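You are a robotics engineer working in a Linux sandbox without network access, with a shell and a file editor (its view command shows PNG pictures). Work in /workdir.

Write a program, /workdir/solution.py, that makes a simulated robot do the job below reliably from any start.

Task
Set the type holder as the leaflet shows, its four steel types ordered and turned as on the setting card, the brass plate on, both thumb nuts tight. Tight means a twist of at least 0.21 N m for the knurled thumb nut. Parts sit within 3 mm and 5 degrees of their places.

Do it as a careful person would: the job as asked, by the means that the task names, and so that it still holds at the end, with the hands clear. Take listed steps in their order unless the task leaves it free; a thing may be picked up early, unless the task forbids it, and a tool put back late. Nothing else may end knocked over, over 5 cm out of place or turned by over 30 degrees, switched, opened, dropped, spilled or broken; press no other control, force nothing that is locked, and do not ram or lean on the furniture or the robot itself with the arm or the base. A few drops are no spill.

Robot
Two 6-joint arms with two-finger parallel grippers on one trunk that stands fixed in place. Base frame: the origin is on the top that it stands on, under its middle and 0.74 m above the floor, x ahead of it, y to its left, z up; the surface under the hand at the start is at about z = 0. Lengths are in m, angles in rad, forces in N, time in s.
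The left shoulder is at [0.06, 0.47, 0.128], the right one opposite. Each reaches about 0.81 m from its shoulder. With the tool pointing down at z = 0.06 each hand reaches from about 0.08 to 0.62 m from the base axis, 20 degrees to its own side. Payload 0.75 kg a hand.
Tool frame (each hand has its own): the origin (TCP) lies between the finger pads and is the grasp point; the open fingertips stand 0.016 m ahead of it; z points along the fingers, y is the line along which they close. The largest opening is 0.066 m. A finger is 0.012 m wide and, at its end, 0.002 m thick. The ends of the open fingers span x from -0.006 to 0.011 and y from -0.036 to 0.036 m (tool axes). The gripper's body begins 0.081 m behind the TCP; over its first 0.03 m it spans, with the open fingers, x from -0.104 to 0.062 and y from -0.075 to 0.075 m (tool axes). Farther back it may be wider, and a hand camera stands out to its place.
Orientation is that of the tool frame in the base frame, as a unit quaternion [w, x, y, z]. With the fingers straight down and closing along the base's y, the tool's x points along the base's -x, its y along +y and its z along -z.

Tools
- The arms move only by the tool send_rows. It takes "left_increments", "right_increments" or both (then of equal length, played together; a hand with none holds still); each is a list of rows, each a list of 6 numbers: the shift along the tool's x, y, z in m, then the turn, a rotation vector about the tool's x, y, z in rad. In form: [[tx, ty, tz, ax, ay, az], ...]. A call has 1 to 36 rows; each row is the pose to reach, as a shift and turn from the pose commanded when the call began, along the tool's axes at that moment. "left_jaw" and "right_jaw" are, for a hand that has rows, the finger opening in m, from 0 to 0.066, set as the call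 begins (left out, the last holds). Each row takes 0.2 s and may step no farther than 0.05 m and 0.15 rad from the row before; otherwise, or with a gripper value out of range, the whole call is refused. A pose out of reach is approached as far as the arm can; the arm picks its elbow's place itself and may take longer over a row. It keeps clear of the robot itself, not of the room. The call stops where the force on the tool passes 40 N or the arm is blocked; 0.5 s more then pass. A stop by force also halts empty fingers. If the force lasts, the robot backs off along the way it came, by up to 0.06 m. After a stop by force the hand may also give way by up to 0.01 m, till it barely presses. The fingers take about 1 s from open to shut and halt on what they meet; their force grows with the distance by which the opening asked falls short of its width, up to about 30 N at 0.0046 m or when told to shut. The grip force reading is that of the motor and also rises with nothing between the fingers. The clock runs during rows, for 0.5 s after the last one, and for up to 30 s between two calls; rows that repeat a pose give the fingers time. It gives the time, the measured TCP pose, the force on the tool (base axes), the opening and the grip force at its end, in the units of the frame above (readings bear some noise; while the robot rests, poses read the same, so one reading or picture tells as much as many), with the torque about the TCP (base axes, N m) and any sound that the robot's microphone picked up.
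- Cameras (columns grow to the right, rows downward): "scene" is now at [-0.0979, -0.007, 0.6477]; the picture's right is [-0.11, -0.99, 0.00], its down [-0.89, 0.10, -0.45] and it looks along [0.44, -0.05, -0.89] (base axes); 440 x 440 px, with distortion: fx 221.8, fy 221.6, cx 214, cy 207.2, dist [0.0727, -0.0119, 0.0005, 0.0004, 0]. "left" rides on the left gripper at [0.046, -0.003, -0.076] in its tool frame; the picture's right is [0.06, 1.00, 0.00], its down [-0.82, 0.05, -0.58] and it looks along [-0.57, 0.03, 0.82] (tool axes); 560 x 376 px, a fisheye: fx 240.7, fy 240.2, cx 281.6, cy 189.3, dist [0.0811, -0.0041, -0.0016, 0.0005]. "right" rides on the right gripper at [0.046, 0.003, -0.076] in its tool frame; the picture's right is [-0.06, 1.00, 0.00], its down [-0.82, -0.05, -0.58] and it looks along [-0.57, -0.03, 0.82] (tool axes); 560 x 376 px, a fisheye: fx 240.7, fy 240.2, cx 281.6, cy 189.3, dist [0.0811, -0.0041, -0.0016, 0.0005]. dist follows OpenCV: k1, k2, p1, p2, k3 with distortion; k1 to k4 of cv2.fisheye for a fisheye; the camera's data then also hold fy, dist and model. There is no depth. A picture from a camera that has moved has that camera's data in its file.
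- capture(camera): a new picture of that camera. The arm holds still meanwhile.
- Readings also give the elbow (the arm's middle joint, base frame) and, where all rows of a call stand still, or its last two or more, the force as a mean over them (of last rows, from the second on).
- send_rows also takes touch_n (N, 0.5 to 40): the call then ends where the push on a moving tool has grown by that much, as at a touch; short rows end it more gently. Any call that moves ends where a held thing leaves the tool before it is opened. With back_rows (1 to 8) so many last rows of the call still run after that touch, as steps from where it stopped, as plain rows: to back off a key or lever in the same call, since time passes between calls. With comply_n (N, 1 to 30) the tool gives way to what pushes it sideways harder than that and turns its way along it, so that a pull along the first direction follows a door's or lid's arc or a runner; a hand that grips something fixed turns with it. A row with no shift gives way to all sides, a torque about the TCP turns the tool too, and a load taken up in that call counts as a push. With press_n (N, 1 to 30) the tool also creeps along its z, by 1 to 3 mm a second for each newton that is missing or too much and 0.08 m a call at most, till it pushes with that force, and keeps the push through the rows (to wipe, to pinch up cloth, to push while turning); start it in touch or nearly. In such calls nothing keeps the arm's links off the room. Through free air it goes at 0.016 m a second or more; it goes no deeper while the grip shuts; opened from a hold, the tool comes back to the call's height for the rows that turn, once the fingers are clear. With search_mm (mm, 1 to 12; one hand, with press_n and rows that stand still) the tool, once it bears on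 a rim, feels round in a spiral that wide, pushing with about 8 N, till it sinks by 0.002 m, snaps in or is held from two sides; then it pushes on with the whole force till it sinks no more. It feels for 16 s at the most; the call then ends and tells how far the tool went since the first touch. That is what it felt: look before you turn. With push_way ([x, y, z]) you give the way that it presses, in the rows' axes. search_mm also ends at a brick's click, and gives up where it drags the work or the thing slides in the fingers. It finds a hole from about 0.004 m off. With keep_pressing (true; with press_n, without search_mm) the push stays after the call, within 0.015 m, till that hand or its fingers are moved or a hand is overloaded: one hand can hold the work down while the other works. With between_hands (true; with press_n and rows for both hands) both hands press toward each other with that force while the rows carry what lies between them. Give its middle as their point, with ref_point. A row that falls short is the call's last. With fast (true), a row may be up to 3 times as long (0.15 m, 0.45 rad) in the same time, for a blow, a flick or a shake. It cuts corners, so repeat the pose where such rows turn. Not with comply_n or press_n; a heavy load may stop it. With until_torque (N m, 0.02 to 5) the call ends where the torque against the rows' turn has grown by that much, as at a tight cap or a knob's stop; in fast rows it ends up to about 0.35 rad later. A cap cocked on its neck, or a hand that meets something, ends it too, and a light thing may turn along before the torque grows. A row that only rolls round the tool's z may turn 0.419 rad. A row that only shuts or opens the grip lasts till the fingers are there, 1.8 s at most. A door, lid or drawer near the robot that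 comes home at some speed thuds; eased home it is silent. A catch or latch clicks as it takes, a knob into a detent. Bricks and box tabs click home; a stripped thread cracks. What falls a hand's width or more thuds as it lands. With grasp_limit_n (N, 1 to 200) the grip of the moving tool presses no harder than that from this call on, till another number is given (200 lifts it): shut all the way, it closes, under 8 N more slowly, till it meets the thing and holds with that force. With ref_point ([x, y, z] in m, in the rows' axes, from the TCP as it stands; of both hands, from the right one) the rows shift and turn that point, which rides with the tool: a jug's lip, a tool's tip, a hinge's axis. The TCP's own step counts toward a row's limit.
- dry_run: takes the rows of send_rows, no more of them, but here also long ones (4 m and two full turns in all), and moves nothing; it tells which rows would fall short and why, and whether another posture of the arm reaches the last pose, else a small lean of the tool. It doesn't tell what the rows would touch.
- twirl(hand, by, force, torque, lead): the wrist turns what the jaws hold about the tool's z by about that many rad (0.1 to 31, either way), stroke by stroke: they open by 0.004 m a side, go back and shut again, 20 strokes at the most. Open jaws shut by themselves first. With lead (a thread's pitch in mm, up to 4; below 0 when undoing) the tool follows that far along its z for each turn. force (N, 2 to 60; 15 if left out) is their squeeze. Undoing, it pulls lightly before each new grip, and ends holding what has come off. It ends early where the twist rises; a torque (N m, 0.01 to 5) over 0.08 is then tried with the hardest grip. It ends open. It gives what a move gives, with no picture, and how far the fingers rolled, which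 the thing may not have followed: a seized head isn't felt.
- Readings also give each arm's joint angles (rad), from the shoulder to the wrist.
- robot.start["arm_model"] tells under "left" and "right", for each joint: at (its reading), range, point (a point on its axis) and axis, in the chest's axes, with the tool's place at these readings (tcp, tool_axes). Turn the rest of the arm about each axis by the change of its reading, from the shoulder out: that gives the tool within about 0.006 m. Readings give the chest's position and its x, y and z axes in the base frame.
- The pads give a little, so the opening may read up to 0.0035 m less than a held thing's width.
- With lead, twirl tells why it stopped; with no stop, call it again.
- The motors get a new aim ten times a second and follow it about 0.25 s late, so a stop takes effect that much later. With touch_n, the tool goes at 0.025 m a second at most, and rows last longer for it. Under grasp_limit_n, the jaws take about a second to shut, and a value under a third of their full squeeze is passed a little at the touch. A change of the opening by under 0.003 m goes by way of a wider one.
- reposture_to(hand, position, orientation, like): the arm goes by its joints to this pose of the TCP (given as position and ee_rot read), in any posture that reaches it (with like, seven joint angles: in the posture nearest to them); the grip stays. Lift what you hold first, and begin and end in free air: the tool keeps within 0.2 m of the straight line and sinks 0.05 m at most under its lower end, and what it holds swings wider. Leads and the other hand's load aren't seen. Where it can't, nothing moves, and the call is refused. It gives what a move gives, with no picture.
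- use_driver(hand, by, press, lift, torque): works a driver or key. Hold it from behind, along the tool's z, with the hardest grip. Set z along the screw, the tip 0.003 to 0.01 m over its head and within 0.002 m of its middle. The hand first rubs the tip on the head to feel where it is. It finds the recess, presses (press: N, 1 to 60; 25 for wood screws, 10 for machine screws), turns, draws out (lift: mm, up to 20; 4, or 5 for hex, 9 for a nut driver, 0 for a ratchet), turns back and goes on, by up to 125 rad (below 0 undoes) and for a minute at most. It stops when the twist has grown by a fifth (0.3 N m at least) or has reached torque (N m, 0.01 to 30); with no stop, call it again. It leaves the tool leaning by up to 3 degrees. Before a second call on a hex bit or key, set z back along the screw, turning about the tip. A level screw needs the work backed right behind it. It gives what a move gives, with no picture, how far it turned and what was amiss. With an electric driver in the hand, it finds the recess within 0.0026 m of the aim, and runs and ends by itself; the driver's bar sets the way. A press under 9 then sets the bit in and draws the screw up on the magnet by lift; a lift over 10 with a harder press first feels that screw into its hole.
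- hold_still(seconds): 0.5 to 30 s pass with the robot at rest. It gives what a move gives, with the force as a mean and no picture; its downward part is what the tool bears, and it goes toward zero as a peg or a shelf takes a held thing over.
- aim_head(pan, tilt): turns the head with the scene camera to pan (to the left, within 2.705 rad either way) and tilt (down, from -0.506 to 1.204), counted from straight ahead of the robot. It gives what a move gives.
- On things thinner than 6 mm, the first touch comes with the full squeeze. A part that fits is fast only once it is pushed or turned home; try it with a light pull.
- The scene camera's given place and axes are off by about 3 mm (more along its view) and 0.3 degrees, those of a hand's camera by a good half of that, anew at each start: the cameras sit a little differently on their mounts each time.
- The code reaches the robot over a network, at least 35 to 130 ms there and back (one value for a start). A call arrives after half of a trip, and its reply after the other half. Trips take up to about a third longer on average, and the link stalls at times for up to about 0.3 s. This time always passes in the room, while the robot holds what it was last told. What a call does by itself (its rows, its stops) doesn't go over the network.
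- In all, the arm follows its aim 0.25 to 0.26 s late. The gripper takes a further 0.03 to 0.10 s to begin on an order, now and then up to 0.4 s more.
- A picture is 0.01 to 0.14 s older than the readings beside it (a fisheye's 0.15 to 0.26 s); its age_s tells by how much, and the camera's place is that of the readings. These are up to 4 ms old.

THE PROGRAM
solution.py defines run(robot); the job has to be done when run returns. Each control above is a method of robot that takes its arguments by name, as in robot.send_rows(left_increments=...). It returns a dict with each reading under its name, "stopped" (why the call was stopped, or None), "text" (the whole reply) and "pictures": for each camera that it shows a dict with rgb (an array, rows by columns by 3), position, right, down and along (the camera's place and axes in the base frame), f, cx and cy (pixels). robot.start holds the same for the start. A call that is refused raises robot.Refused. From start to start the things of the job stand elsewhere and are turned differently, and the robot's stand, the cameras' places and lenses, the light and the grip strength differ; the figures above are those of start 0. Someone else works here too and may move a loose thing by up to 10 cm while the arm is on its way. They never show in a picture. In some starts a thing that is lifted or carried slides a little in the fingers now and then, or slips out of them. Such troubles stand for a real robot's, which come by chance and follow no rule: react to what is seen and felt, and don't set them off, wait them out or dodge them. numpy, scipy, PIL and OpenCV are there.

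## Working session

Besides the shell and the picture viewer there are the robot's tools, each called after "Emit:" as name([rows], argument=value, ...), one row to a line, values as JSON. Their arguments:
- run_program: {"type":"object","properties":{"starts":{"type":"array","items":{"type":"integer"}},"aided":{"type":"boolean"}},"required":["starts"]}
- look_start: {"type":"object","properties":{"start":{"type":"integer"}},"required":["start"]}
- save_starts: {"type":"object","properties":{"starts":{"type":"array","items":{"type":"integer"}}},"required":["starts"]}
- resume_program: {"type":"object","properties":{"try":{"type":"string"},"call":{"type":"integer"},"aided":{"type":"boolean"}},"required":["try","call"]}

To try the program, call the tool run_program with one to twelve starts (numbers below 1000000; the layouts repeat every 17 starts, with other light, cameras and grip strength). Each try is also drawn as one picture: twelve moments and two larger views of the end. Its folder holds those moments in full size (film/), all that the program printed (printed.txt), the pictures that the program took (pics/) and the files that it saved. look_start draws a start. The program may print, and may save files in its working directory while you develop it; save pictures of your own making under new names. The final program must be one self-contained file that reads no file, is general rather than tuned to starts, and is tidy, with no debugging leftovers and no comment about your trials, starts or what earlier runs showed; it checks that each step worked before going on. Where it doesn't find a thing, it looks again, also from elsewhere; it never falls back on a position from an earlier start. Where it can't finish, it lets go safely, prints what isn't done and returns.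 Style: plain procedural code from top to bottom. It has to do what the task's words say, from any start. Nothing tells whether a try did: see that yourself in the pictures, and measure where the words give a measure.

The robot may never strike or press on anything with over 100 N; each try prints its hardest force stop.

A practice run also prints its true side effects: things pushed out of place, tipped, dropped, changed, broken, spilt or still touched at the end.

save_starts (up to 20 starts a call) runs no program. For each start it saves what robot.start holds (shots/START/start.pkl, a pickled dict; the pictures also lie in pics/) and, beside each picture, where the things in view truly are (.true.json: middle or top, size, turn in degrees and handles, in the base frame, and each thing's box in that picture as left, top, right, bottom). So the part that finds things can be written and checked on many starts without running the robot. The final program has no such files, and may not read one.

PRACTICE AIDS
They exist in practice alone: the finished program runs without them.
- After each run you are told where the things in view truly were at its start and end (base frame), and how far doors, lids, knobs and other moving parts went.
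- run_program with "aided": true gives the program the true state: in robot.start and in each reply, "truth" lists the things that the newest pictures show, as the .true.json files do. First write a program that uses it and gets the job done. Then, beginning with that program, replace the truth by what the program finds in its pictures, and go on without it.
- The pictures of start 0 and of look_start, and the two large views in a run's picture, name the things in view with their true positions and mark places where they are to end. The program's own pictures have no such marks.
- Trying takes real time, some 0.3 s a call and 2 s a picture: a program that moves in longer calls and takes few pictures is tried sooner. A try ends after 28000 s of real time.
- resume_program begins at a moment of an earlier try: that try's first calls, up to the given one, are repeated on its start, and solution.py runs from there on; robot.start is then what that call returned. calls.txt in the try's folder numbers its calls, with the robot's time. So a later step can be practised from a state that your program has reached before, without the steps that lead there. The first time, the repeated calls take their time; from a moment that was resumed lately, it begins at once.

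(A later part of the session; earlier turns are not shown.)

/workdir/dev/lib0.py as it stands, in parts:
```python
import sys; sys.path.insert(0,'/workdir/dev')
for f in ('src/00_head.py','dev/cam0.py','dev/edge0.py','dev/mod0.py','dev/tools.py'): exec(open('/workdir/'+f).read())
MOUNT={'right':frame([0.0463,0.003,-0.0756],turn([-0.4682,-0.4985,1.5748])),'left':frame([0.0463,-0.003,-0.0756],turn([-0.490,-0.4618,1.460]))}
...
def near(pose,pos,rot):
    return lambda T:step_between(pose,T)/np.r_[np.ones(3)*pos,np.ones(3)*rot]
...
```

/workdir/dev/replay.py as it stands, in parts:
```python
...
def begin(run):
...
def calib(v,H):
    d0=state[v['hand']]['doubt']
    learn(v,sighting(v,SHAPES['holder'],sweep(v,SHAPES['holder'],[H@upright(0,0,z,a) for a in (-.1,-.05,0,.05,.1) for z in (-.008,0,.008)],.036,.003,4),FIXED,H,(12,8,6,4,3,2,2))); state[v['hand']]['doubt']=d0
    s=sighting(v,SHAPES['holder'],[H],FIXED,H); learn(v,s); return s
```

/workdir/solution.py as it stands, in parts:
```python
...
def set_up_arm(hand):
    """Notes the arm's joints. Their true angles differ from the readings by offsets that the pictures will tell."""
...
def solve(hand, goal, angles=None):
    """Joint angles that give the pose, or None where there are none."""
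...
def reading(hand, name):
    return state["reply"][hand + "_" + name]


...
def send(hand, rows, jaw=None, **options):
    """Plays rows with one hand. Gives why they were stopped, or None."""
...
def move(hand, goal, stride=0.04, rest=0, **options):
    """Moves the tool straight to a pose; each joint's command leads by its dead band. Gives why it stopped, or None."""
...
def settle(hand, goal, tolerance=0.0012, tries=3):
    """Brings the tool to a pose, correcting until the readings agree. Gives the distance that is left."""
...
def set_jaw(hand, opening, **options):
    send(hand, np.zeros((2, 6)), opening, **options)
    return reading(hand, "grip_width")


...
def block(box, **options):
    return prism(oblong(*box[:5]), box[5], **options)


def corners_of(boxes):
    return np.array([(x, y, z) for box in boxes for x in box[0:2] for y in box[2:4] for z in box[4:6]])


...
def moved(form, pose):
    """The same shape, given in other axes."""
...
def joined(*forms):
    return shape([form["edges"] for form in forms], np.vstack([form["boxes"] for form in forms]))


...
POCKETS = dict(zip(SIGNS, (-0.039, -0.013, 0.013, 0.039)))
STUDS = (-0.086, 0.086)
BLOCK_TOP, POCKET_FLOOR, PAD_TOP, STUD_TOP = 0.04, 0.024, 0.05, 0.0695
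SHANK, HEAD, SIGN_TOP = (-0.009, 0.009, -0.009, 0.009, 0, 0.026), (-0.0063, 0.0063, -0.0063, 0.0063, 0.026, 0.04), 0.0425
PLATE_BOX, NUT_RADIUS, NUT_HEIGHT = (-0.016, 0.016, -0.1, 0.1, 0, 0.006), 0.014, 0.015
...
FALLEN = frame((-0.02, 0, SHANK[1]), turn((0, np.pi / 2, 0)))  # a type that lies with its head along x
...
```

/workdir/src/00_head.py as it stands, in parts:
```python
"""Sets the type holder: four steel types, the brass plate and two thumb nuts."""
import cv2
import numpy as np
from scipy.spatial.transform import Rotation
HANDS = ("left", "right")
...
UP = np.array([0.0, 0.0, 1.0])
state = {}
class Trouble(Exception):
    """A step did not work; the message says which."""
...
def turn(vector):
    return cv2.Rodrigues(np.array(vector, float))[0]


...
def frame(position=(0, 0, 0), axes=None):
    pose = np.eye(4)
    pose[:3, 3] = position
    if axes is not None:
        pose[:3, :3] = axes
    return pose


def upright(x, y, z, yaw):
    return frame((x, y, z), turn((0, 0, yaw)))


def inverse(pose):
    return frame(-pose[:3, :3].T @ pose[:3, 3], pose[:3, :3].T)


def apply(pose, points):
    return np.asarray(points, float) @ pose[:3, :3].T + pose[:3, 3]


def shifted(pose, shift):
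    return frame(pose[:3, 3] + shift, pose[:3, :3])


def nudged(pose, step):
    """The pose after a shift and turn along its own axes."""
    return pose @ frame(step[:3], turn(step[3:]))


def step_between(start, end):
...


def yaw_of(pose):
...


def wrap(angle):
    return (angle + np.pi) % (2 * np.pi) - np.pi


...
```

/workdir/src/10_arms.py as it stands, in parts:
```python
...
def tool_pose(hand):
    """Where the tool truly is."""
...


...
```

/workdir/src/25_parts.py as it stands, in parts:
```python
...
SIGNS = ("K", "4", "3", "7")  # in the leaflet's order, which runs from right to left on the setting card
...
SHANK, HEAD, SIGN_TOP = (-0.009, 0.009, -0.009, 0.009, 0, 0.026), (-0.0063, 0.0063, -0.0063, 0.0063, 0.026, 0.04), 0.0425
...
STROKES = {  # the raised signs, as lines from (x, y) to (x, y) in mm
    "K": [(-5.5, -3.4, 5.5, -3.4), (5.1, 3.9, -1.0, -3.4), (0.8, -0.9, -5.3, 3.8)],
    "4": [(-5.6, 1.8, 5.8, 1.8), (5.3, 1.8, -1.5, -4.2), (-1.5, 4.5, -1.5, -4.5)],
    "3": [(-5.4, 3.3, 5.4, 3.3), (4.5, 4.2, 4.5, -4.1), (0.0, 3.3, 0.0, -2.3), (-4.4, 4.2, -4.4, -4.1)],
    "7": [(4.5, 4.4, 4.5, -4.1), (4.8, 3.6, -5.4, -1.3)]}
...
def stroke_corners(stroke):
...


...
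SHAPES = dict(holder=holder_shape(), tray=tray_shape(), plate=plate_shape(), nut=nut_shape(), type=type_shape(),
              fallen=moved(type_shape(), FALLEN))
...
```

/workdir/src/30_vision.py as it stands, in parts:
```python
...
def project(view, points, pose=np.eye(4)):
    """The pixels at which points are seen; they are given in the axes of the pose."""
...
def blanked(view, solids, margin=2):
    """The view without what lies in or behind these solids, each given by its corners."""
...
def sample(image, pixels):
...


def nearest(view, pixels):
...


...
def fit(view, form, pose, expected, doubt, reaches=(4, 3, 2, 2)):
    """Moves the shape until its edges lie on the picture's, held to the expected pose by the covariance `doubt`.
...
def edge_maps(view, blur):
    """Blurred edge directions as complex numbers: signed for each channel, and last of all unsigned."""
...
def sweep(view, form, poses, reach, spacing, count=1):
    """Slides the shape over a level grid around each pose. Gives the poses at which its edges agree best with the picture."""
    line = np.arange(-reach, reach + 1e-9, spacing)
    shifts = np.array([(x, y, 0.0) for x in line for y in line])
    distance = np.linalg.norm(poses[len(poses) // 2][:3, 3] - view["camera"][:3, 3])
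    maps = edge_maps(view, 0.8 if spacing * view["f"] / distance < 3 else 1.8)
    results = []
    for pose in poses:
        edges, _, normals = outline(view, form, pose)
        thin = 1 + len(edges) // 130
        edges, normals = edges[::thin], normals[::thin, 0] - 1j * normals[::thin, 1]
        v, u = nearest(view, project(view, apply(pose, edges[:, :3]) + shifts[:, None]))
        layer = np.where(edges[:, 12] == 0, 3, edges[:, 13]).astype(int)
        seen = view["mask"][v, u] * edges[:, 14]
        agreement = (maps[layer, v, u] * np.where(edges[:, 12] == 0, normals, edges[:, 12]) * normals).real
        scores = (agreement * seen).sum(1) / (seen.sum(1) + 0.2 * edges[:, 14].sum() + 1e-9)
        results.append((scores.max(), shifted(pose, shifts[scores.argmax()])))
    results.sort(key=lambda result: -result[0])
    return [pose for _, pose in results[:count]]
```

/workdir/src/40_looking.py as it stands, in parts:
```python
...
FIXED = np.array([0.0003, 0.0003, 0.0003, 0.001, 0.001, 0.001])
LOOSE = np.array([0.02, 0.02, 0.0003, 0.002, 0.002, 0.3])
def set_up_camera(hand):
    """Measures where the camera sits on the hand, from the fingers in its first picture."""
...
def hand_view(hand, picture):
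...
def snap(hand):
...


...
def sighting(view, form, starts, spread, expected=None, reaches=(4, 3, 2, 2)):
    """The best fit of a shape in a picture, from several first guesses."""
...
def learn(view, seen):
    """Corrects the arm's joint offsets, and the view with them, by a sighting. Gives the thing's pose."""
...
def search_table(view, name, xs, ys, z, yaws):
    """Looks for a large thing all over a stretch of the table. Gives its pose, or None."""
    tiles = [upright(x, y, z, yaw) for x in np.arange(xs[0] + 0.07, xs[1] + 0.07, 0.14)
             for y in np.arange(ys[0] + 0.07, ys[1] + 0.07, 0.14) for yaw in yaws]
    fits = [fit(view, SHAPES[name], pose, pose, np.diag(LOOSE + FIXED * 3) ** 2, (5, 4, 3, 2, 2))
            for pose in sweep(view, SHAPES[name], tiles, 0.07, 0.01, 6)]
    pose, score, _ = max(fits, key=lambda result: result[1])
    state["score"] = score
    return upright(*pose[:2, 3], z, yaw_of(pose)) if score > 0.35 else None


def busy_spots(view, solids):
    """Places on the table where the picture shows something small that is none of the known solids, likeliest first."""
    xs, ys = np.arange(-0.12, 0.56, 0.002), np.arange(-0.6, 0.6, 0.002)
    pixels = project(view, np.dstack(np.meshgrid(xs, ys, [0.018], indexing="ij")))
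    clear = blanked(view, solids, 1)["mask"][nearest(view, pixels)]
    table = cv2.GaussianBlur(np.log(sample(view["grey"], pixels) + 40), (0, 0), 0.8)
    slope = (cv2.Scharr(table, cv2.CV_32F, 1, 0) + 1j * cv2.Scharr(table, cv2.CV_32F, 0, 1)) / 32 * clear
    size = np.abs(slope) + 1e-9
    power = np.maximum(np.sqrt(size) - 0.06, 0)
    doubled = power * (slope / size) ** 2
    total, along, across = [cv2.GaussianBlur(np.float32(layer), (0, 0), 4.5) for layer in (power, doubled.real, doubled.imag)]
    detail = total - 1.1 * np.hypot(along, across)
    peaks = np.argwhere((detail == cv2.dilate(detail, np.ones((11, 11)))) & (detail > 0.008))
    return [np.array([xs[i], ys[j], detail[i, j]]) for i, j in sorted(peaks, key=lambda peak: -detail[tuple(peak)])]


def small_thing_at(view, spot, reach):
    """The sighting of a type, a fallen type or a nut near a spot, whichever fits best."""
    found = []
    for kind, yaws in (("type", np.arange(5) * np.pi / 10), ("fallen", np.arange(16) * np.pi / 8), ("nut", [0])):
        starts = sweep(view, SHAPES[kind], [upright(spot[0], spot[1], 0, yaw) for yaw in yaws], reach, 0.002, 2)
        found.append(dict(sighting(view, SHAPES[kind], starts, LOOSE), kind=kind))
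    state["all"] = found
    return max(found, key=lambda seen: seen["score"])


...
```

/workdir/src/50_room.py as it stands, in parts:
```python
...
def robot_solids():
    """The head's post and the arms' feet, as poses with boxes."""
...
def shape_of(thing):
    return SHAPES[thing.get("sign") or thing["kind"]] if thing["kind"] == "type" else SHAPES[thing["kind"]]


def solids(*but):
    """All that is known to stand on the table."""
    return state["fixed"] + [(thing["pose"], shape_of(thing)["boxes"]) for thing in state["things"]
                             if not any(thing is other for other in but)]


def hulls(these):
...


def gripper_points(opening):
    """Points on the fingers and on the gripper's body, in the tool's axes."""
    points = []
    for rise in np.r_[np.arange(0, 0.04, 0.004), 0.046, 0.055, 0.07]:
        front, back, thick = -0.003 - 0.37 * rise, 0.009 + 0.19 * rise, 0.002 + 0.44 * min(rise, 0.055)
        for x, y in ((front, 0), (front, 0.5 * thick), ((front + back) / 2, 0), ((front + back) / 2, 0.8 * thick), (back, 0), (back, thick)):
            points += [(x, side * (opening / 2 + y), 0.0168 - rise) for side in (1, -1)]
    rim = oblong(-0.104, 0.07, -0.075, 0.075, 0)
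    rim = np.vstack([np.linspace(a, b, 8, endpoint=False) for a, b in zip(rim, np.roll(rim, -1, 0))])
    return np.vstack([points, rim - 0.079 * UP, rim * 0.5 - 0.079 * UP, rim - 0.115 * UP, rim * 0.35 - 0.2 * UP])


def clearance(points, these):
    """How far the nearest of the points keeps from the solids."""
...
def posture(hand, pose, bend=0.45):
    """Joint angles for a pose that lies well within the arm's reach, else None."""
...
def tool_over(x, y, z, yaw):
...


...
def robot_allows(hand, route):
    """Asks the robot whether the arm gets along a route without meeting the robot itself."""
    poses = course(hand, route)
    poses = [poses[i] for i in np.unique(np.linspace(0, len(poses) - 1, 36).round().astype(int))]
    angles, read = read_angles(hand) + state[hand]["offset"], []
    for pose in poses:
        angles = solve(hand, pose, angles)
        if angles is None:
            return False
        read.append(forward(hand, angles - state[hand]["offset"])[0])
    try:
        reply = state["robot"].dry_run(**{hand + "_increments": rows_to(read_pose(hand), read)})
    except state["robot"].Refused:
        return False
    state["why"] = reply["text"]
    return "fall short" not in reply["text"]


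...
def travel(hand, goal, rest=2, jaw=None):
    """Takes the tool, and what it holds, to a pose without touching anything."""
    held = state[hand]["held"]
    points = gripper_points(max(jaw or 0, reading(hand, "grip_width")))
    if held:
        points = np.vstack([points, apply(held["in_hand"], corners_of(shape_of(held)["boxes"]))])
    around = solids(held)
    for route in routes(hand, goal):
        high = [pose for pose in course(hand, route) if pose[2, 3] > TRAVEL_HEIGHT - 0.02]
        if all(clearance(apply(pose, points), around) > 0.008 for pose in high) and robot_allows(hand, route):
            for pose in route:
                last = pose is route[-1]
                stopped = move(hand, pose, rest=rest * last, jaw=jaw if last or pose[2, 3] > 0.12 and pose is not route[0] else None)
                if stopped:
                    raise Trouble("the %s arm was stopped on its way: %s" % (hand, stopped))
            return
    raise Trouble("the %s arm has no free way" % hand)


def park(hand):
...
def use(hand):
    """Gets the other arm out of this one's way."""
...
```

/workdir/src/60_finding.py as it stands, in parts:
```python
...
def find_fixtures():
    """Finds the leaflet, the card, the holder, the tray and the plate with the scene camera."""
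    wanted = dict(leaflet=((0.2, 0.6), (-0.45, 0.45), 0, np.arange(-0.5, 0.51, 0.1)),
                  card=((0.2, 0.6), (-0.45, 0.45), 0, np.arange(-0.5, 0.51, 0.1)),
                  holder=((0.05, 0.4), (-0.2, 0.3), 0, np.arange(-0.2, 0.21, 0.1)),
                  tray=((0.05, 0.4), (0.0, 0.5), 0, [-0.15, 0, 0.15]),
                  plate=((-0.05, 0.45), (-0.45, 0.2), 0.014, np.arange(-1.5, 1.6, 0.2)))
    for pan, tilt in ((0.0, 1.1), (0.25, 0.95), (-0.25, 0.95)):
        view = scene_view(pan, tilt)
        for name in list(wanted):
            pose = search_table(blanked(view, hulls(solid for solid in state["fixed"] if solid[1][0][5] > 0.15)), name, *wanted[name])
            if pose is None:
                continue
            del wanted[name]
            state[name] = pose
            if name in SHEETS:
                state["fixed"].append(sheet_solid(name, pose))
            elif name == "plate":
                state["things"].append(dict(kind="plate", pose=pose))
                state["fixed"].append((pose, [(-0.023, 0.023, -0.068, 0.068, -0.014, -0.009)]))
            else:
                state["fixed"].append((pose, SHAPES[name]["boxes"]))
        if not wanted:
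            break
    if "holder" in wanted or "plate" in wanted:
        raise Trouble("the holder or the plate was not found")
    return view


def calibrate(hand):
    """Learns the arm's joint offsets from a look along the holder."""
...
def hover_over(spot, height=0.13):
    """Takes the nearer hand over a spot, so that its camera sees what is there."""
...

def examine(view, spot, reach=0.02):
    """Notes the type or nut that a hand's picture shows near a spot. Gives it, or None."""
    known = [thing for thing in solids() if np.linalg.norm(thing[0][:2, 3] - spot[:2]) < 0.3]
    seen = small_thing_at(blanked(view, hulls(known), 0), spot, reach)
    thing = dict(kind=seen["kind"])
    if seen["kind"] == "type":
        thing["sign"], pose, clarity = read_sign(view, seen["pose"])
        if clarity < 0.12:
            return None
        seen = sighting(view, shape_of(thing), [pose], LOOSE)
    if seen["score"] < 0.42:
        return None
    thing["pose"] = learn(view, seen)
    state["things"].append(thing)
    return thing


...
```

View /workdir/v/a.png

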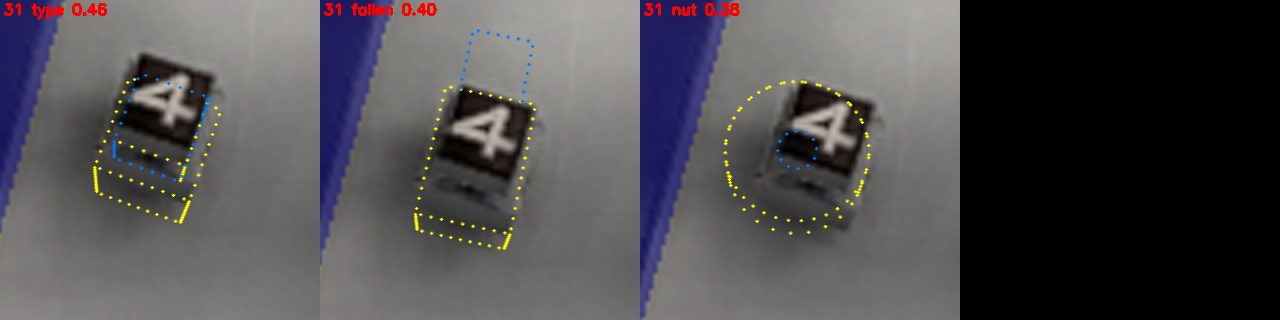

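```bash
cd /workdir && python3 - <<'EOF'
import re
s=open('src/40_looking.py').read()
i=s.index('def small_thing_at')
s=s[:i]+'''def small_thing_at(view, spot, reach, kinds):
    """The sighting of whichever kind of thing fits best near a spot."""
    found = []
    for kind in kinds:
        yaws = dict(type=np.arange(5) * np.pi / 10, fallen=np.arange(16) * np.pi / 8, nut=[0])[kind]
        starts = sweep(view, SHAPES[kind], [upright(*spot, yaw) for yaw in yaws], reach, 0.002, 2)
        found.append(dict(sighting(view, SHAPES[kind], starts, LOOSE), kind=kind))
    return max(found, key=lambda seen: seen["score"])


def drawn_sign(sign, grain):
    drawn = np.zeros((34, 34), np.float32)
    for stroke in STROKES[sign]:
        cv2.fillPoly(drawn, [np.round((stroke_corners(stroke)[:, 1::-1] / grain + 16.5) * 16).astype(np.int32)], 1.0, shift=4)
    return cv2.GaussianBlur(drawn, (0, 0), 1.3)[3:-3, 3:-3]


def read_sign(view, spot, reach, grain=0.0004):
    """Looks for the sign of a type that stands near a spot. Gives the likeness, the sign and the type's pose."""
    half = int(reach / grain)
    line = (np.arange(2 * half + 28) - half - 13.5) * grain
    grid = np.dstack(np.meshgrid(line, line, [SIGN_TOP], indexing="ij"))
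    drawings = {sign: drawn_sign(sign, grain) for sign in SIGNS}
    readings = []
    for yaw in np.arange(9) * np.pi / 18:
        pixels = project(view, grid, upright(*spot, yaw))
        patch, clear = sample(view["grey"], pixels), view["mask"][nearest(view, pixels[13:-14, 13:-14])]
        for sign in SIGNS:
            for quarter in range(4):
                likeness = cv2.matchTemplate(patch, np.rot90(drawings[sign], quarter).copy(), cv2.TM_CCOEFF_NORMED) * clear
                i, j = np.unravel_index(likeness.argmax(), likeness.shape)
                pose = upright(*spot, yaw) @ upright((i - half) * grain, (j - half) * grain, 0, quarter * np.pi / 2)
                readings.append((likeness[i, j], sign, pose))
    return max(readings, key=lambda result: result[0])
'''
open('src/40_looking.py','w').write(s)
EOF
cat > v/a.py <<'EOF'
exec(open('/workdir/dev/replay.py').read())
for run in sorted(os.listdir('runs')):
    if not run.startswith('007'): continue
    L,P,v,t,sol=begin(run); out=[]; cal=set()
    for p in P[1:]:
        if p['cam']=='scene': continue
        state['reply']=p['reply']; v=hand_view(p['cam'],p['pic'])
        if p['cam'] not in cal:
            cal.add(p['cam']); out.append('cal %.2f'%calib(v,t['holder'])['score']); continue
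        tool=tool_pose(p['cam'])[:3,3]
        things=[(np.linalg.norm(q[:2,3]-tool[:2]),n,q) for n,q in zip(['K','4','3','7','n','n'],t['types']+t['nuts'])]
        d,n,q=min(things,key=lambda x:x[0])
        if d>.04: continue
        t0=time.time(); l,sg,pose=read_sign(v,q[:3,3],.022); dt=time.time()-t0
        if n=='n' or t['lying']['K437'.index(n)]: out.append('[%s %.2f]'%(n,l))
        else:
            s=sighting(v,SHAPES[sg],[pose],LOOSE)
            out.append('%s>%s %.2f %.0f %.2f'%(n,sg,l,np.degrees(wrap(yaw_of(s['pose'])-yaw_of(q))),s['score']))
    print(run[4:],' | '.join(out),'%.2f'%dt)
EOF
python3 v/a.py
```

```text
start17 cal 0.68 | K>K 0.95 2 0.68 | K>K 0.96 1 0.67 | [n 0.66] | [n 0.61] | [n 0.71] | [n 0.71] | cal 0.71 | 4>4 0.94 -0 0.71 | 4>4 0.93 -1 0.70 | 3>3 0.95 -0 0.77 | 3>3 0.92 -0 0.72 | 7>7 0.98 2 0.71 | 7>7 0.96 1 0.71 0.21
start18 cal 0.63 | [n 0.68] | [n 0.73] | [n 0.64] | [n 0.68] | cal 0.69 | K>K 0.92 2 0.72 | K>K 0.89 1 0.67 | 4>4 0.89 1 0.74 | 4>4 0.86 1 0.74 | 3>3 0.92 1 0.74 | 3>3 0.89 2 0.69 | 7>7 0.93 1 0.74 | 7>7 0.91 1 0.71 0.12
start19 cal 0.19 | [n 0.69] | [n 0.67] | [n 0.74] | [n 0.72] | cal 0.74 | K>K 0.92 1 0.82 | K>K 0.89 1 0.78 | 4>4 0.91 1 0.70 | 4>4 0.89 1 0.78 | 3>3 0.89 -1 0.72 | 3>3 0.88 0 0.75 | 7>7 0.95 1 0.69 | 7>7 0.97 0 0.73 0.15
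start20 cal 0.68 | [n 0.66] | [n 0.71] | cal 0.70 | K>K 0.95 -3 0.55 | K>K 0.95 -3 0.56 | 4>4 0.91 2 0.57 | 4>4 0.88 2 0.58 | 3>3 0.91 2 0.58 | 3>3 0.88 -1 0.59 | 7>7 0.94 -2 0.62 | 7>7 0.94 -1 0.56 | [n 0.67] | [n 0.74] 0.22
start21 cal 0.63 | [n 0.69] | [n 0.67] | [n 0.68] | [n 0.66] | cal 0.76 | 3>3 0.95 -1 0.77 | K>K 0.94 -4 0.69 | K>K 0.93 -3 0.62 | 4>4 0.91 1 0.61 | 4>4 0.90 3 0.59 | 3>3 0.96 -1 0.76 | 3>3 0.94 -1 0.78 | 7>7 0.94 2 0.68 | 7>7 0.93 1 0.72 0.12
start22 cal 0.73 | K>K 0.93 2 0.60 | K>K 0.93 0 0.70 | K>K 0.87 1 0.68 | 4>4 0.89 1 0.69 | 4>4 0.85 1 0.73 | 3>3 0.90 2 0.63 | 3>3 0.86 1 0.66 | [n 0.68] | [n 0.72] | [n 0.68] | [n 0.68] | cal 0.68 | 7>7 0.97 2 0.56 | 7>7 0.95 -1 0.68 | 7>7 0.92 -0 0.64 0.15
start23 cal 0.67 | 7>7 0.96 2 0.66 | 7>7 0.93 1 0.72 | [n 0.67] | [n 0.65] | [n 0.69] | [n 0.76] | cal 0.68 | K>K 0.95 -1 0.71 | K>K 0.91 -1 0.80 | 4>4 0.95 -1 0.63 | 4>4 0.96 -1 0.60 | 3>3 0.93 -1 0.72 | 3>3 0.87 -1 0.71 0.20
start24 cal 0.65 | 4>4 0.88 1 0.71 | 4>4 0.81 0 0.71 | [n 0.67] | [n 0.66] | [n 0.68] | [n 0.69] | cal 0.74 | K>K 0.94 1 0.64 | K>K 0.92 1 0.57 | 3>3 0.98 1 0.72 | 3>3 0.92 1 0.83 | 7>7 0.92 -2 0.72 | 7>7 0.89 0 0.70 0.11
start25 cal 0.64 | [n 0.71] | 3>3 0.97 -1 0.55 | 3>3 0.93 2 0.69 | 3>3 0.91 1 0.74 | [n 0.67] | [n 0.67] | cal 0.74 | 4>4 0.90 -2 0.68 | K>K 0.90 1 0.73 | K>K 0.87 -0 0.75 | 4>4 0.91 -1 0.67 | 4>4 0.94 0 0.72 | [7 0.73] | [7 0.69] | [n 0.65] | [n 0.75] 0.20
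```

```bash
cd /workdir && python3 - <<'EOF'
s=open('src/40_looking.py').read()
s=s.replace('''    state["score"] = score
''','').replace('np.array([xs[i], ys[j], detail[i, j]])','np.array([xs[i], ys[j], 0])')
open('src/40_looking.py','w').write(s)
s=open('src/50_room.py').read()
s=s.replace('''    state["why"] = reply["text"]
''','''    note("dry run:", reply["text"][:300]) if "fall short" in reply["text"] else 0
''')
s=s.replace('''apply(held["in_hand"], corners_of(shape_of(held)["boxes"]))])''','''apply(held["in_hand"], shape_of(held)["edges"][::9, :3])])''')
s=s.replace('''    return state["fixed"] + [(thing["pose"], shape_of(thing)["boxes"]) for thing in state["things"]
''','''    return state["fixed"] + [(thing["pose"], shape_of(thing)["boxes"]) for thing in state["things"] + state["done"]
''')
s=s.replace('''    return SHAPES[thing.get("sign") or thing["kind"]] if thing["kind"] == "type" else SHAPES[thing["kind"]]''','''    return SHAPES[thing["name"]]''')
s=s.replace('def gripper_points(opening):','@lru_cache(maxsize=16)\ndef gripper_points(opening):')
open('src/50_room.py','w').write(s)
s=open('src/00_head.py').read()
s=s.replace('import cv2\n','from functools import lru_cache\n\nimport cv2\n')
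s=s.replace('''def wrap(angle):''','''def levelled(pose, z):
    return upright(pose[0, 3], pose[1, 3], z, yaw_of(pose))


def distance(one, other):
    return np.linalg.norm(one[:3, 3] - other[:3, 3])


def wrap(angle):''')
open('src/00_head.py','w').write(s)
s=open('src/30_vision.py').read()
s=s.replace('''    distance = np.linalg.norm(poses[len(poses) // 2][:3, 3] - view["camera"][:3, 3])
    maps = edge_maps(view, 0.8 if spacing * view["f"] / distance < 3 else 1.8)''','''    maps = edge_maps(view, 0.8 if spacing * view["f"] / distance(poses[len(poses) // 2], view["camera"]) < 3 else 1.8)''')
open('src/30_vision.py','w').write(s)
s=open('src/60_finding.py').read()
s=s.replace('dict(kind="plate", pose=pose)','dict(name="plate", pose=pose)')
s=s[:s.index('def examine')]+'''def uncluttered(view, *but):
    """The view without the things that are known."""
    return blanked(view, hulls(solid for solid in solids(*but) if "hand" not in view or distance(solid[0], view["camera"]) < 0.4), 0)


def examine(view, spot, reach=0.022):
    """Notes the type or nut that a hand's picture shows near a spot. Gives it, or None."""
    view = uncluttered(view)
    seen = small_thing_at(view, spot, reach, ("fallen", "nut"))
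    likeness, sign, pose = read_sign(view, spot, reach)
    if likeness > 0.78:
        seen = max(seen, dict(sighting(view, SHAPES[sign], [pose], LOOSE), kind=sign), key=lambda one: one["score"])
    note("examine", spot * 1e3, seen["kind"], seen["score"], sign, float(likeness))
    if seen["score"] < 0.43:
        return None
    state["things"].append(dict(name=seen["kind"], pose=levelled(learn(view, seen), spot[2])))
    return state["things"][-1]


def count(*names):
    return sum(thing["name"] in names for thing in state["things"] + state["done"])


def all_found():
    return count("fallen", *SIGNS) >= len(SIGNS) and count("nut") >= len(STUDS)


def find_small_things(view):
    """Looks closely at each likely spot in a scene picture until all types and nuts are known."""
    clear = uncluttered(view)
    spots = [small_thing_at(clear, spot, 0.024, ("type", "fallen", "nut")) for spot in busy_spots(view, hulls(solids()))[:12]]
    for seen in spots:
        spot = seen["pose"][:3, 3] * (1, 1, 0)
        if all_found():
            return
        if seen["score"] > 0.4 and clearance([spot + 0.01 * UP], solids()) > 0.004:
            hand = hover_over(spot)
            if hand:
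                examine(snap(hand), spot)


'''
open('src/60_finding.py','w').write(s)
EOF
cat > src/70_handling.py <<'EOF'
# ---------------------------------------------------------------- choosing grips

HOVER = 0.04
PAD = np.array([0.003, 0.0, 0.0128])  # where the fingers' ends bear, in the tool's axes


def width_of(thing):
    return dict(nut=2 * NUT_RADIUS, plate=2 * PLATE_BOX[1]).get(thing["name"], 2 * SHANK[1])


def opening_for(thing):
    return width_of(thing) + 0.014


def grip_at(height, yaw, lean, pad=PAD):
    return tool_over(0, 0, height, yaw) @ frame(axes=turn((0, lean, 0))) @ frame(-pad)


def grips(name):
    """The ways to hold a thing, each as a cost and the tool's pose in the thing's axes."""
    leans = (0, 0.15, -0.15, 0.3, -0.3, 0.45, -0.45)
    if name == "nut":
        return [(abs(lean), grip_at(0.008, yaw, lean, PAD * (lean != 0, 0, 1))) for yaw in np.arange(12) * np.pi / 6 for lean in leans[:5]]
    if name == "plate":
        return [(abs(lean), grip_at(0, yaw, lean)) for yaw in (np.pi / 2, -np.pi / 2) for lean in leans]
    if name == "fallen":
        return [(0, FALLEN @ grip_at(0.017, yaw, sense * lean)) for yaw, sense in ((0, -1), (np.pi, 1)) for lean in (0.65, 0.92, 1.25, 1.57, 1.9)]
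    return [(abs(lean), grip_at(0.021, yaw, lean)) for yaw in np.arange(4) * np.pi / 2 for lean in leans]


def effort(hand, pose, opening, around):
    """How awkward a pose of the tool is, with the way down to it; endless where it won't do."""
    points = apply(pose, gripper_points(opening))
    if points[:, 2].min() < 0:
        return np.inf
    above = posture(hand, shifted(pose, HOVER * UP))
    if above is None or posture(hand, pose) is None:
        return np.inf
    room = clearance(np.vstack([points + z * UP for z in (0.004, 0.02, HOVER)]), around)
    if room < 0.002 or clearance(points[apply(inverse(pose), points)[:, 2] < -0.07], around) < 0.012:
        return np.inf
    return 40 * max(0, 0.012 - room) + max(0, 0.8 - above[2]) + 0.04 * above[5] ** 2


def holds(thing, pose, among=None):
    """The hands and grips that can hold a thing at a pose, the handiest first, each with its cost."""
    around = [solid for solid in solids(thing) if distance(solid[0], pose) < 0.45]
    among = among or [(cost, hand, grip) for hand in HANDS for cost, grip in grips(thing["name"])]
    found = [(cost + effort(hand, pose @ grip, opening_for(thing), around), hand, grip) for cost, hand, grip in among]
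    return sorted((hold for hold in found if hold[0] < np.inf), key=lambda hold: hold[0])


def best_way(thing, sources, targets):
    """The cheapest of these holds that also works at one of the targets: its cost, hand and grip, and that target."""
    ways = [hold + (target,) for target in targets for hold in holds(thing, target, sources)[:1]]
    return min(ways, key=lambda way: way[0], default=None)


def free_places(thing, near):
    """Places on the table with room around them, those near a point first."""
    around = solids(thing)
    places = [np.array([x, y, 0]) for x in np.arange(0.09, 0.43, 0.03) for y in np.arange(-0.36, 0.37, 0.03)]
    room = [clearance([place + 0.005 * UP], around) for place in places]
    order = np.argsort([np.linalg.norm(place[:2] - near[:2]) + 3 * max(0, 0.07 - free) for place, free in zip(places, room)])
    return [places[i] for i in order if room[i] > 0.04]


def way_by_table(thing, sources, targets):
    """Like best_way, but to a place on the table from which another hold leads on to a target."""
    onward = [hold for target in targets[:12] for hold in holds(thing, target)[:2] if thing["name"] != "nut" or hold[2][2, 2] < -0.999]
    onward = sorted(onward, key=lambda hold: hold[0])[:6]
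    ways = []
    for place in free_places(thing, np.array([0.22, 0]))[:80]:
        for yaw in np.arange(8) * np.pi / 4:
            pose = upright(*place, yaw)
            first = onward and holds(thing, pose, sources[:8])
            second = first and holds(thing, pose, onward)
            if second:
                ways.append((first[0][0] + second[0][0], first[0][1], first[0][2], pose))
        if len(ways) > 25:
            break
    return min(ways, key=lambda way: way[0], default=None)


# ---------------------------------------------------------------- picking up and putting down

def forget(thing):
    state["things"] = [other for other in state["things"] if other is not thing]


def locate(hand, thing, reach):
    """Sees a loose thing anew from close by; it is forgotten where it is no longer there as it was."""
    view, pose, name = uncluttered(snap(hand), thing), thing["pose"], thing["name"]
    if name in SIGNS and reach > 0.01:
        _, name, start = read_sign(view, pose[:3, 3], reach)
        starts = [start]
    else:
        starts = sweep(view, SHAPES[name], [pose @ upright(0, 0, 0, yaw) for yaw in (0, -0.06, 0.06)], reach, 0.0015, 2)
    seen = sighting(view, SHAPES[name], starts, LOOSE)
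    note("locate", thing["name"], name, mm(step_between(pose, seen["pose"])), seen["score"])
    turned = name != "nut" and abs(wrap(yaw_of(seen["pose"]) - yaw_of(pose))) > 0.25
    if seen["score"] < 0.35 or name != thing["name"] or turned:
        forget(thing)
        raise Trouble("the %s is not where it was" % thing["name"])
    found = learn(view, seen)
    thing["pose"] = upright(*found[:2, 3], pose[2, 3], yaw_of(pose if name == "nut" else found))


def holding(hand):
    thing = state[hand]["held"]
    return thing is not None and -0.0075 < reading(hand, "grip_width") - width_of(thing) < 0.003


def see_hold(hand):
    """Measures how the held thing sits in the fingers. Gives the picture's view."""
    thing = state[hand]["held"]
    if not holding(hand):
        raise Trouble("the %s is not in the fingers" % thing["name"])
    view, before = snap(hand), thing["in_hand"]
    axes, lever = before[:3, :3].T, before[:3, 3] - PAD
    slack = np.block([[axes, axes @ np.cross(np.eye(3), lever).T], [np.zeros((3, 3)), axes]]) * (0.003, 0.0005, 0.003, 0.012, 0.08, 0.012)
    own = dict(view, camera=state[hand]["mount"])
    starts = [nudged(before, slack @ step) for step in ((0, 0, 0, 0, 0, 0), (1, 0, 0, 0, 0, 0), (-1, 0, 0, 0, 0, 0), (0, 0, 1.5, 0, 0, 0),
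                                                         (0, 0, 0, 0, 1.5, 0), (0, 0, 0, 0, -1.5, 0))]
    fits = [fit(own, shape_of(thing), start, before, slack @ slack.T, (6, 4, 3, 2, 2)) for start in starts]
    pose, score, _ = max(fits, key=lambda result: result[1] - 0.01 * np.sum(np.linalg.solve(slack, step_between(before, result[0])) ** 2))
    note("in hand", mm(step_between(before, pose)), score, "width", reading(hand, "grip_width") * 1e3)
    if score > 0.3:
        thing["in_hand"] = pose
    return view


def pick_up(thing, hand, grip):
    use(hand)
    travel(hand, shifted(thing["pose"] @ grip, HOVER * UP), jaw=opening_for(thing))
    locate(hand, thing, 0.02)
    settle(hand, shifted(thing["pose"] @ grip, 0.75 * HOVER * UP), 0.002, 1)
    settle(hand, thing["pose"] @ grip, 0.002, 2)
    move(hand, tool_pose(hand), rest=1)
    locate(hand, thing, 0.004)
    settle(hand, thing["pose"] @ grip, 0.0015, 2)
    slid = step_between(thing["pose"] @ grip, tool_pose(hand))
    thing["in_hand"] = inverse(nudged(grip, slid * (1, 0, 1, 0, 1, 0)))
    state[hand]["held"] = thing
    forget(thing)
    set_jaw(hand, 0.0)
    note("shut", thing["name"], hand, mm(slid), reading(hand, "grip_width") * 1e3, reading(hand, "grasp_force"))
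    if not holding(hand):
        raise Trouble("the fingers did not close on the %s" % thing["name"])
    move(hand, shifted(tool_pose(hand), HOVER * UP), stride=0.01, rest=2)
    see_hold(hand)


def held_pose(hand):
    return tool_pose(hand) @ state[hand]["held"]["in_hand"]


def tool_for(hand, pose, height=0.0):
    """The tool's pose that puts the held thing at a pose, or that high above it."""
    return shifted(pose, height * UP) @ inverse(state[hand]["held"]["in_hand"])


def press_down(hand, force, rows=3, **options):
    stopped = send(hand, np.zeros((rows, 6)), press_n=force, push_way=(-tool_pose(hand)[2, :3]).tolist(), **options)
    note("press", force, options, stopped, [l for l in state["reply"]["text"].split("\n") if "since" in l or "sound" in l], reading(hand, "wrist_force"))
    state[hand]["lead"] = np.zeros(6)
    return stopped


def let_go(hand):
    thing, state[hand]["held"] = state[hand]["held"], None
    set_jaw(hand, opening_for(thing) - 0.002)
    move(hand, shifted(tool_pose(hand), HOVER * UP), stride=0.01, rest=2)


def put_down(hand, pose):
    """Sets the held thing on the table."""
    thing = state[hand]["held"]
    travel(hand, tool_for(hand, pose, HOVER))
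    see_hold(hand)
    move(hand, tool_for(hand, pose, 0.008), stride=0.015)
    press_down(hand, 2, 8)
    note("put down", mm(step_between(pose, held_pose(hand))))
    thing["pose"] = levelled(held_pose(hand), 0)
    let_go(hand)
    state["things"].append(thing)


def take(thing, targets):
    """Picks a thing up so that it can go to one of the targets, by way of the table if need be. Gives the hand and that target."""
    for _ in range(3):
        sources = holds(thing, thing["pose"])
        if not sources:
            raise Trouble("no hand can grip the %s" % thing["name"])
        direct = [hold for hold in sources if thing["name"] != "nut" or hold[2][2, 2] < -0.999]
        way = direct and best_way(thing, direct[:10], targets)
        relay = None if way else way_by_table(thing, sources, targets)
        if not way and not relay:
            break
        cost, hand, grip, target = way or relay
        note("take", thing["name"], hand, "direct" if way else "relay", cost, "lean %.2f" % np.arccos(-grip[2, 2]), thing["pose"][:3, 3] * 1e3, target[:3, 3] * 1e3)
        pick_up(thing, hand, grip)
        if way:
            return hand, target
        put_down(hand, target)
    raise Trouble("no hand can bring the %s to its place" % thing["name"])


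EOF
cat > src/80_job.py <<'EOF'
# ---------------------------------------------------------------- the job

def assembly():
    """The holder with what is set on it so far."""
    parts = [moved(shape_of(thing), inverse(state["holder"]) @ thing["pose"]) for thing in state["done"]]
    for part, thing in zip(parts, state["done"]):
        part["edges"] = part["edges"][:0 if thing["name"] != "plate" else None]
    return joined(SHAPES["holder"], *parts)


def see_holder(view, reach):
    """Corrects the arm's offsets by the holder in a hand's picture."""
    hand, holder, form = view["hand"], state["holder"], assembly()
    if state[hand]["held"]:
        view = blanked(view, hulls([(held_pose(hand), shape_of(state[hand]["held"])["boxes"])]))
    seen = sighting(view, form, [holder] + sweep(view, form, [holder], reach, 0.0012), FIXED, holder, (6, 4, 3, 2, 2))
    note("holder", mm(step_between(holder, seen["pose"])), seen["score"])
    if seen["score"] < 0.35:
        raise Trouble("the holder is not seen clearly")
    learn(view, seen)
    return view


def fit_in(hand, seat, depth, force, search):
    """Brings the held thing over its seat, which lies that deep under a rim, and feels it in."""
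    travel(hand, tool_for(hand, seat, STUD_TOP + 0.012 - seat[2, 3]))
    see_holder(see_hold(hand), 0.012)
    for attempt in range(4):
        settle(hand, tool_for(hand, seat, depth + 0.007), 0.001, 2)
        move(hand, tool_pose(hand), rest=1)
        see_holder(see_hold(hand), 0.004)
        note("off", mm(step_between(seat, held_pose(hand))))
        settle(hand, tool_for(hand, seat, depth + 0.003), 0.0008)
        note("settled", mm(step_between(seat, held_pose(hand))))
        press_down(hand, force, search_mm=search)
        note("after", mm(step_between(seat, held_pose(hand))))
        send(hand, np.zeros((2, 6)))
        see_holder(see_hold(hand), 0.004)
        note("seen after", mm(step_between(seat, held_pose(hand))))
        if held_pose(hand)[2, 3] - seat[2, 3] < 0.005:
            return
        move(hand, shifted(tool_pose(hand), (depth + 0.007 - held_pose(hand)[2, 3] + seat[2, 3]) * UP), stride=0.005)
    raise Trouble("the %s does not go in" % state[hand]["held"]["name"])


def loose(name):
    return [thing for thing in state["things"] if thing["name"] == name]


def set_type(sign):
    thing = loose(sign)[0]
    hand, seat = take(thing, [state["holder"] @ frame((0, POCKETS[sign], POCKET_FLOOR))])
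    fit_in(hand, seat, BLOCK_TOP - POCKET_FLOOR, 6, 4)
    let_go(hand)
    state["done"].append(dict(thing, pose=seat))
    snap(hand)


def set_plate():
    thing = loose("plate")[0]
    hand, seat = take(thing, [state["holder"] @ frame((0, 0, PAD_TOP))])
    fit_in(hand, seat, STUD_TOP - PAD_TOP, 6, 4)
    let_go(hand)
    state["done"].append(dict(thing, pose=seat))
    snap(hand)


def set_nut(stud):
    place = apply(state["holder"], (0, stud, PAD_TOP + PLATE_BOX[5]))
    thing = min(loose("nut"), key=lambda nut: np.linalg.norm(nut["pose"][:3, 3] - place))
    hand, seat = take(thing, [upright(*place, yaw) for yaw in np.arange(12) * np.pi / 6])
    depth = STUD_TOP - place[2]
    travel(hand, tool_for(hand, seat, STUD_TOP + 0.012 - seat[2, 3]))
    see_holder(see_hold(hand), 0.012)
    settle(hand, tool_for(hand, seat, depth + 0.007), 0.001, 2)
    move(hand, tool_pose(hand), rest=1)
    see_holder(see_hold(hand), 0.004)
    note("off", mm(step_between(seat, held_pose(hand))))
    settle(hand, tool_for(hand, seat, depth + 0.003), 0.0008)
    note("settled", mm(step_between(seat, held_pose(hand))))
    press_down(hand, 4, **({"search_mm": 3} if stud < 0 else {"rows": 5}))
    note("after", mm(step_between(seat, held_pose(hand))))
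    send(hand, np.zeros((2, 6)))
    see_holder(see_hold(hand), 0.004)
    note("seen after", mm(step_between(seat, held_pose(hand))))
    for by in (6, 31, 31, 31, 31):
        state["reply"] = state["robot"].twirl(hand=hand, by=by, lead=1.0, torque=0.35)
        note("twirl", state["reply"]["stopped"], [l for l in state["reply"]["text"].split("\n") if not l.startswith(("left_", "right_", "chest", "head"))], mm(step_between(seat, held_pose(hand))), reading(hand, "grip_width") * 1e3)
        snap(hand)
        if state["reply"]["stopped"]:
            break
    state[hand]["lead"] = np.zeros(6)
    let_go(hand)
    state["done"].append(dict(thing, pose=seat))
    snap(hand)


def job():
    view = find_fixtures()
    calibrate("right")
    calibrate("left")
    find_small_things(view)
    for sign in SIGNS:
        set_type(sign)
    set_plate()
    for stud in STUDS:
        set_nut(stud)
    for hand in HANDS:
        park(hand)


def run(robot):
    cv2.setNumThreads(1)
    state.update(robot=robot, reply=robot.start, things=[], done=[])
    for hand in HANDS:
        set_up_arm(hand)
        set_up_camera(hand)
    state["fixed"] = robot_solids()
    job()
EOF
cat > dev/rec.py <<'EOF'


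import pickle, time, traceback
class Rec:
    def __init__(s,robot):
        s._r=robot; s.start=robot.start; s.Refused=robot.Refused; s.log=[('start',{},robot.start)]; s.f=open('notes.txt','w')
    def __getattr__(s,n):
        f=getattr(s._r,n)
        def g(**kw):
            try: r=f(**kw)
            except s.Refused as e: s.log.append((n,kw,None)); note('REFUSED',n,str(e)[:200]); raise
            s.log.append((n,kw,r)); return r
        return g
    def dump(s): pickle.dump(s.log,open('log.pkl','wb'))
def note(*a):
    R=state['robot']; np.set_printoptions(precision=1,suppress=True,linewidth=200)
    print('#%d'%(len(R.log)-1),*[('%.2f'%x if isinstance(x,float) else x) for x in a],file=R.f,flush=True)
def mm(step): return np.r_[step[:3]*1e3,np.degrees(step[3:])]
_run=run
def run(robot):
    robot=Rec(robot)
    try: _run(robot)
    except Exception: print(traceback.format_exc()[-700:])
    finally: robot.dump()
EOF
cat > build.sh <<'EOF'
#!/bin/sh
# dev: with notes and a log; final: without
cd /workdir
if [ "$1" = final ]; then cat src/*.py | grep -v '^ *note(' > solution.py; else cat src/*.py dev/rec.py $2 > solution.py; fi
python3 -m py_compile solution.py
EOF
chmod +x build.sh; ./build.sh dev
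```

```text
(no output)
```

Emit:
run_program(starts=[2,3])

```text
start 2: the program ran to its end; ended at 167 s after 110 calls; force stops 0; side effects: none; picture: runs/010_start2/film.png
truly, at the start (base frame, m): steel type middle [0.157, 0.091, 0.021], turned -68.0 degrees; steel type middle [0.348, 0.159, 0.021], turned -179.0 degrees; steel type middle [0.085, 0.223, 0.021], turned 44.0 degrees; steel type middle [0.274, 0.516, 0.021], turned 60.0 degrees; brass retaining plate middle [0.213, -0.14, 0.017], turned -90.0 degrees; knurled thumb nut middle [0.131, -0.14, 0.008], turned -102.0 degrees; knurled thumb nut middle [0.273, -0.186, 0.008], turned -81.0 degrees; type holder leaflet middle [0.462, -0.129, 0.133], turned -99.0 degrees; setting card middle [0.538, 0.3, 0.089], turned -91.0 degrees
truly, at the end (base frame, m): steel type middle [0.248, 0.081, 0.045], turned -90.0 degrees; steel type middle [0.248, 0.107, 0.045], turned -90.0 degrees; steel type middle [0.085, 0.223, 0.021], turned 44.0 degrees; steel type middle [0.274, 0.516, 0.021], turned 60.0 degrees; brass retaining plate middle [0.213, -0.14, 0.017], turned -90.0 degrees; knurled thumb nut middle [0.131, -0.14, 0.008], turned -102.0 degrees; knurled thumb nut middle [0.273, -0.186, 0.008], turned -81.0 degrees; setting card middle [0.538, 0.3, 0.089], turned -91.0 degrees
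e 1300, in run
    job()
    ~~~^^
  File "solution.py", line 1285, in job
    set_type(sign)
    ~~~~~~~~^^^^^^
  File "solution.py", line 1233, in set_type
    hand, seat = take(thing, [state["holder"] @ frame((0, POCKETS[sign], POCKET_FLOOR))])
                 ~~~~^^^^^^^^^^^^^^^^^^^^^^^^^^^^^^^^^^^^^^^^^^^^^^^^^^^^^^^^^^^^^^^^^^^^
  File "solution.py", line 1175, in take
    pick_up(thing, hand, grip)
    ~~~~~~~^^^^^^^^^^^^^^^^^^^
  File "solution.py", line 1113, in pick_up
    locate(hand, thing, 0.004)
    ~~~~~~^^^^^^^^^^^^^^^^^^^^
  File "solution.py", line 1077, in locate
    raise Trouble("the %s is not where it was" % thing["name"])
<run_path>.Trouble: the 3 is not where it was

start 3: the program ran to its end; ended at 173 s after 101 calls; force stops 0; side effects: th type k is still touched; picture: runs/010_start3/film.png
truly, at the start (base frame, m): steel type middle [0.339, 0.423, 0.021], turned -147.0 degrees; steel type middle [0.127, 0.008, 0.021], turned -97.0 degrees; steel type middle [0.345, 0.314, 0.021], turned 132.0 degrees; steel type middle [0.299, 0.225, 0.021], turned -5.0 degrees; brass retaining plate middle [0.163, -0.19, 0.017], turned -90.0 degrees; knurled thumb nut middle [0.37, 0.128, 0.008], turned -130.0 degrees; knurled thumb nut middle [0.085, -0.233, 0.008], turned 109.0 degrees; setting card middle [0.491, 0.354, 0.089], turned -109.0 degrees; type holder leaflet middle [0.46, -0.129, 0.133], turned -86.0 degrees
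truly, at the end (base frame, m): steel type middle [0.198, 0.031, 0.058], turned -90.0 degrees; steel type middle [0.127, 0.008, 0.021], turned -97.0 degrees; steel type middle [0.345, 0.314, 0.021], turned 132.0 degrees; steel type middle [0.299, 0.225, 0.021], turned -5.0 degrees; brass retaining plate middle [0.163, -0.19, 0.017], turned -90.0 degrees; knurled thumb nut middle [0.37, 0.128, 0.008], turned -130.0 degrees; knurled thumb nut middle [0.085, -0.233, 0.008], turned 109.0 degrees; type holder leaflet middle [0.46, -0.129, 0.133], turned -86.0 degrees; setting card middle [0.491, 0.354, 0.089], turned -109.0 degrees
Traceback (most recent call last):
  File "solution.py", line 1322, in run
    try: _run(robot)
         ~~~~^^^^^^^
  File "solution.py", line 1300, in run
    job()
    ~~~^^
  File "solution.py", line 1285, in job
    set_type(sign)
    ~~~~~~~~^^^^^^
  File "solution.py", line 1234, in set_type
    fit_in(hand, seat, BLOCK_TOP - POCKET_FLOOR, 6, 4)
    ~~~~~~^^^^^^^^^^^^^^^^^^^^^^^^^^^^^^^^^^^^^^^^^^^^
  File "solution.py", line 1224, in fit_in
    raise Trouble("the %s does not go in" % state[hand]["held"]["name"])
<run_path>.Trouble: the K does not go in
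```

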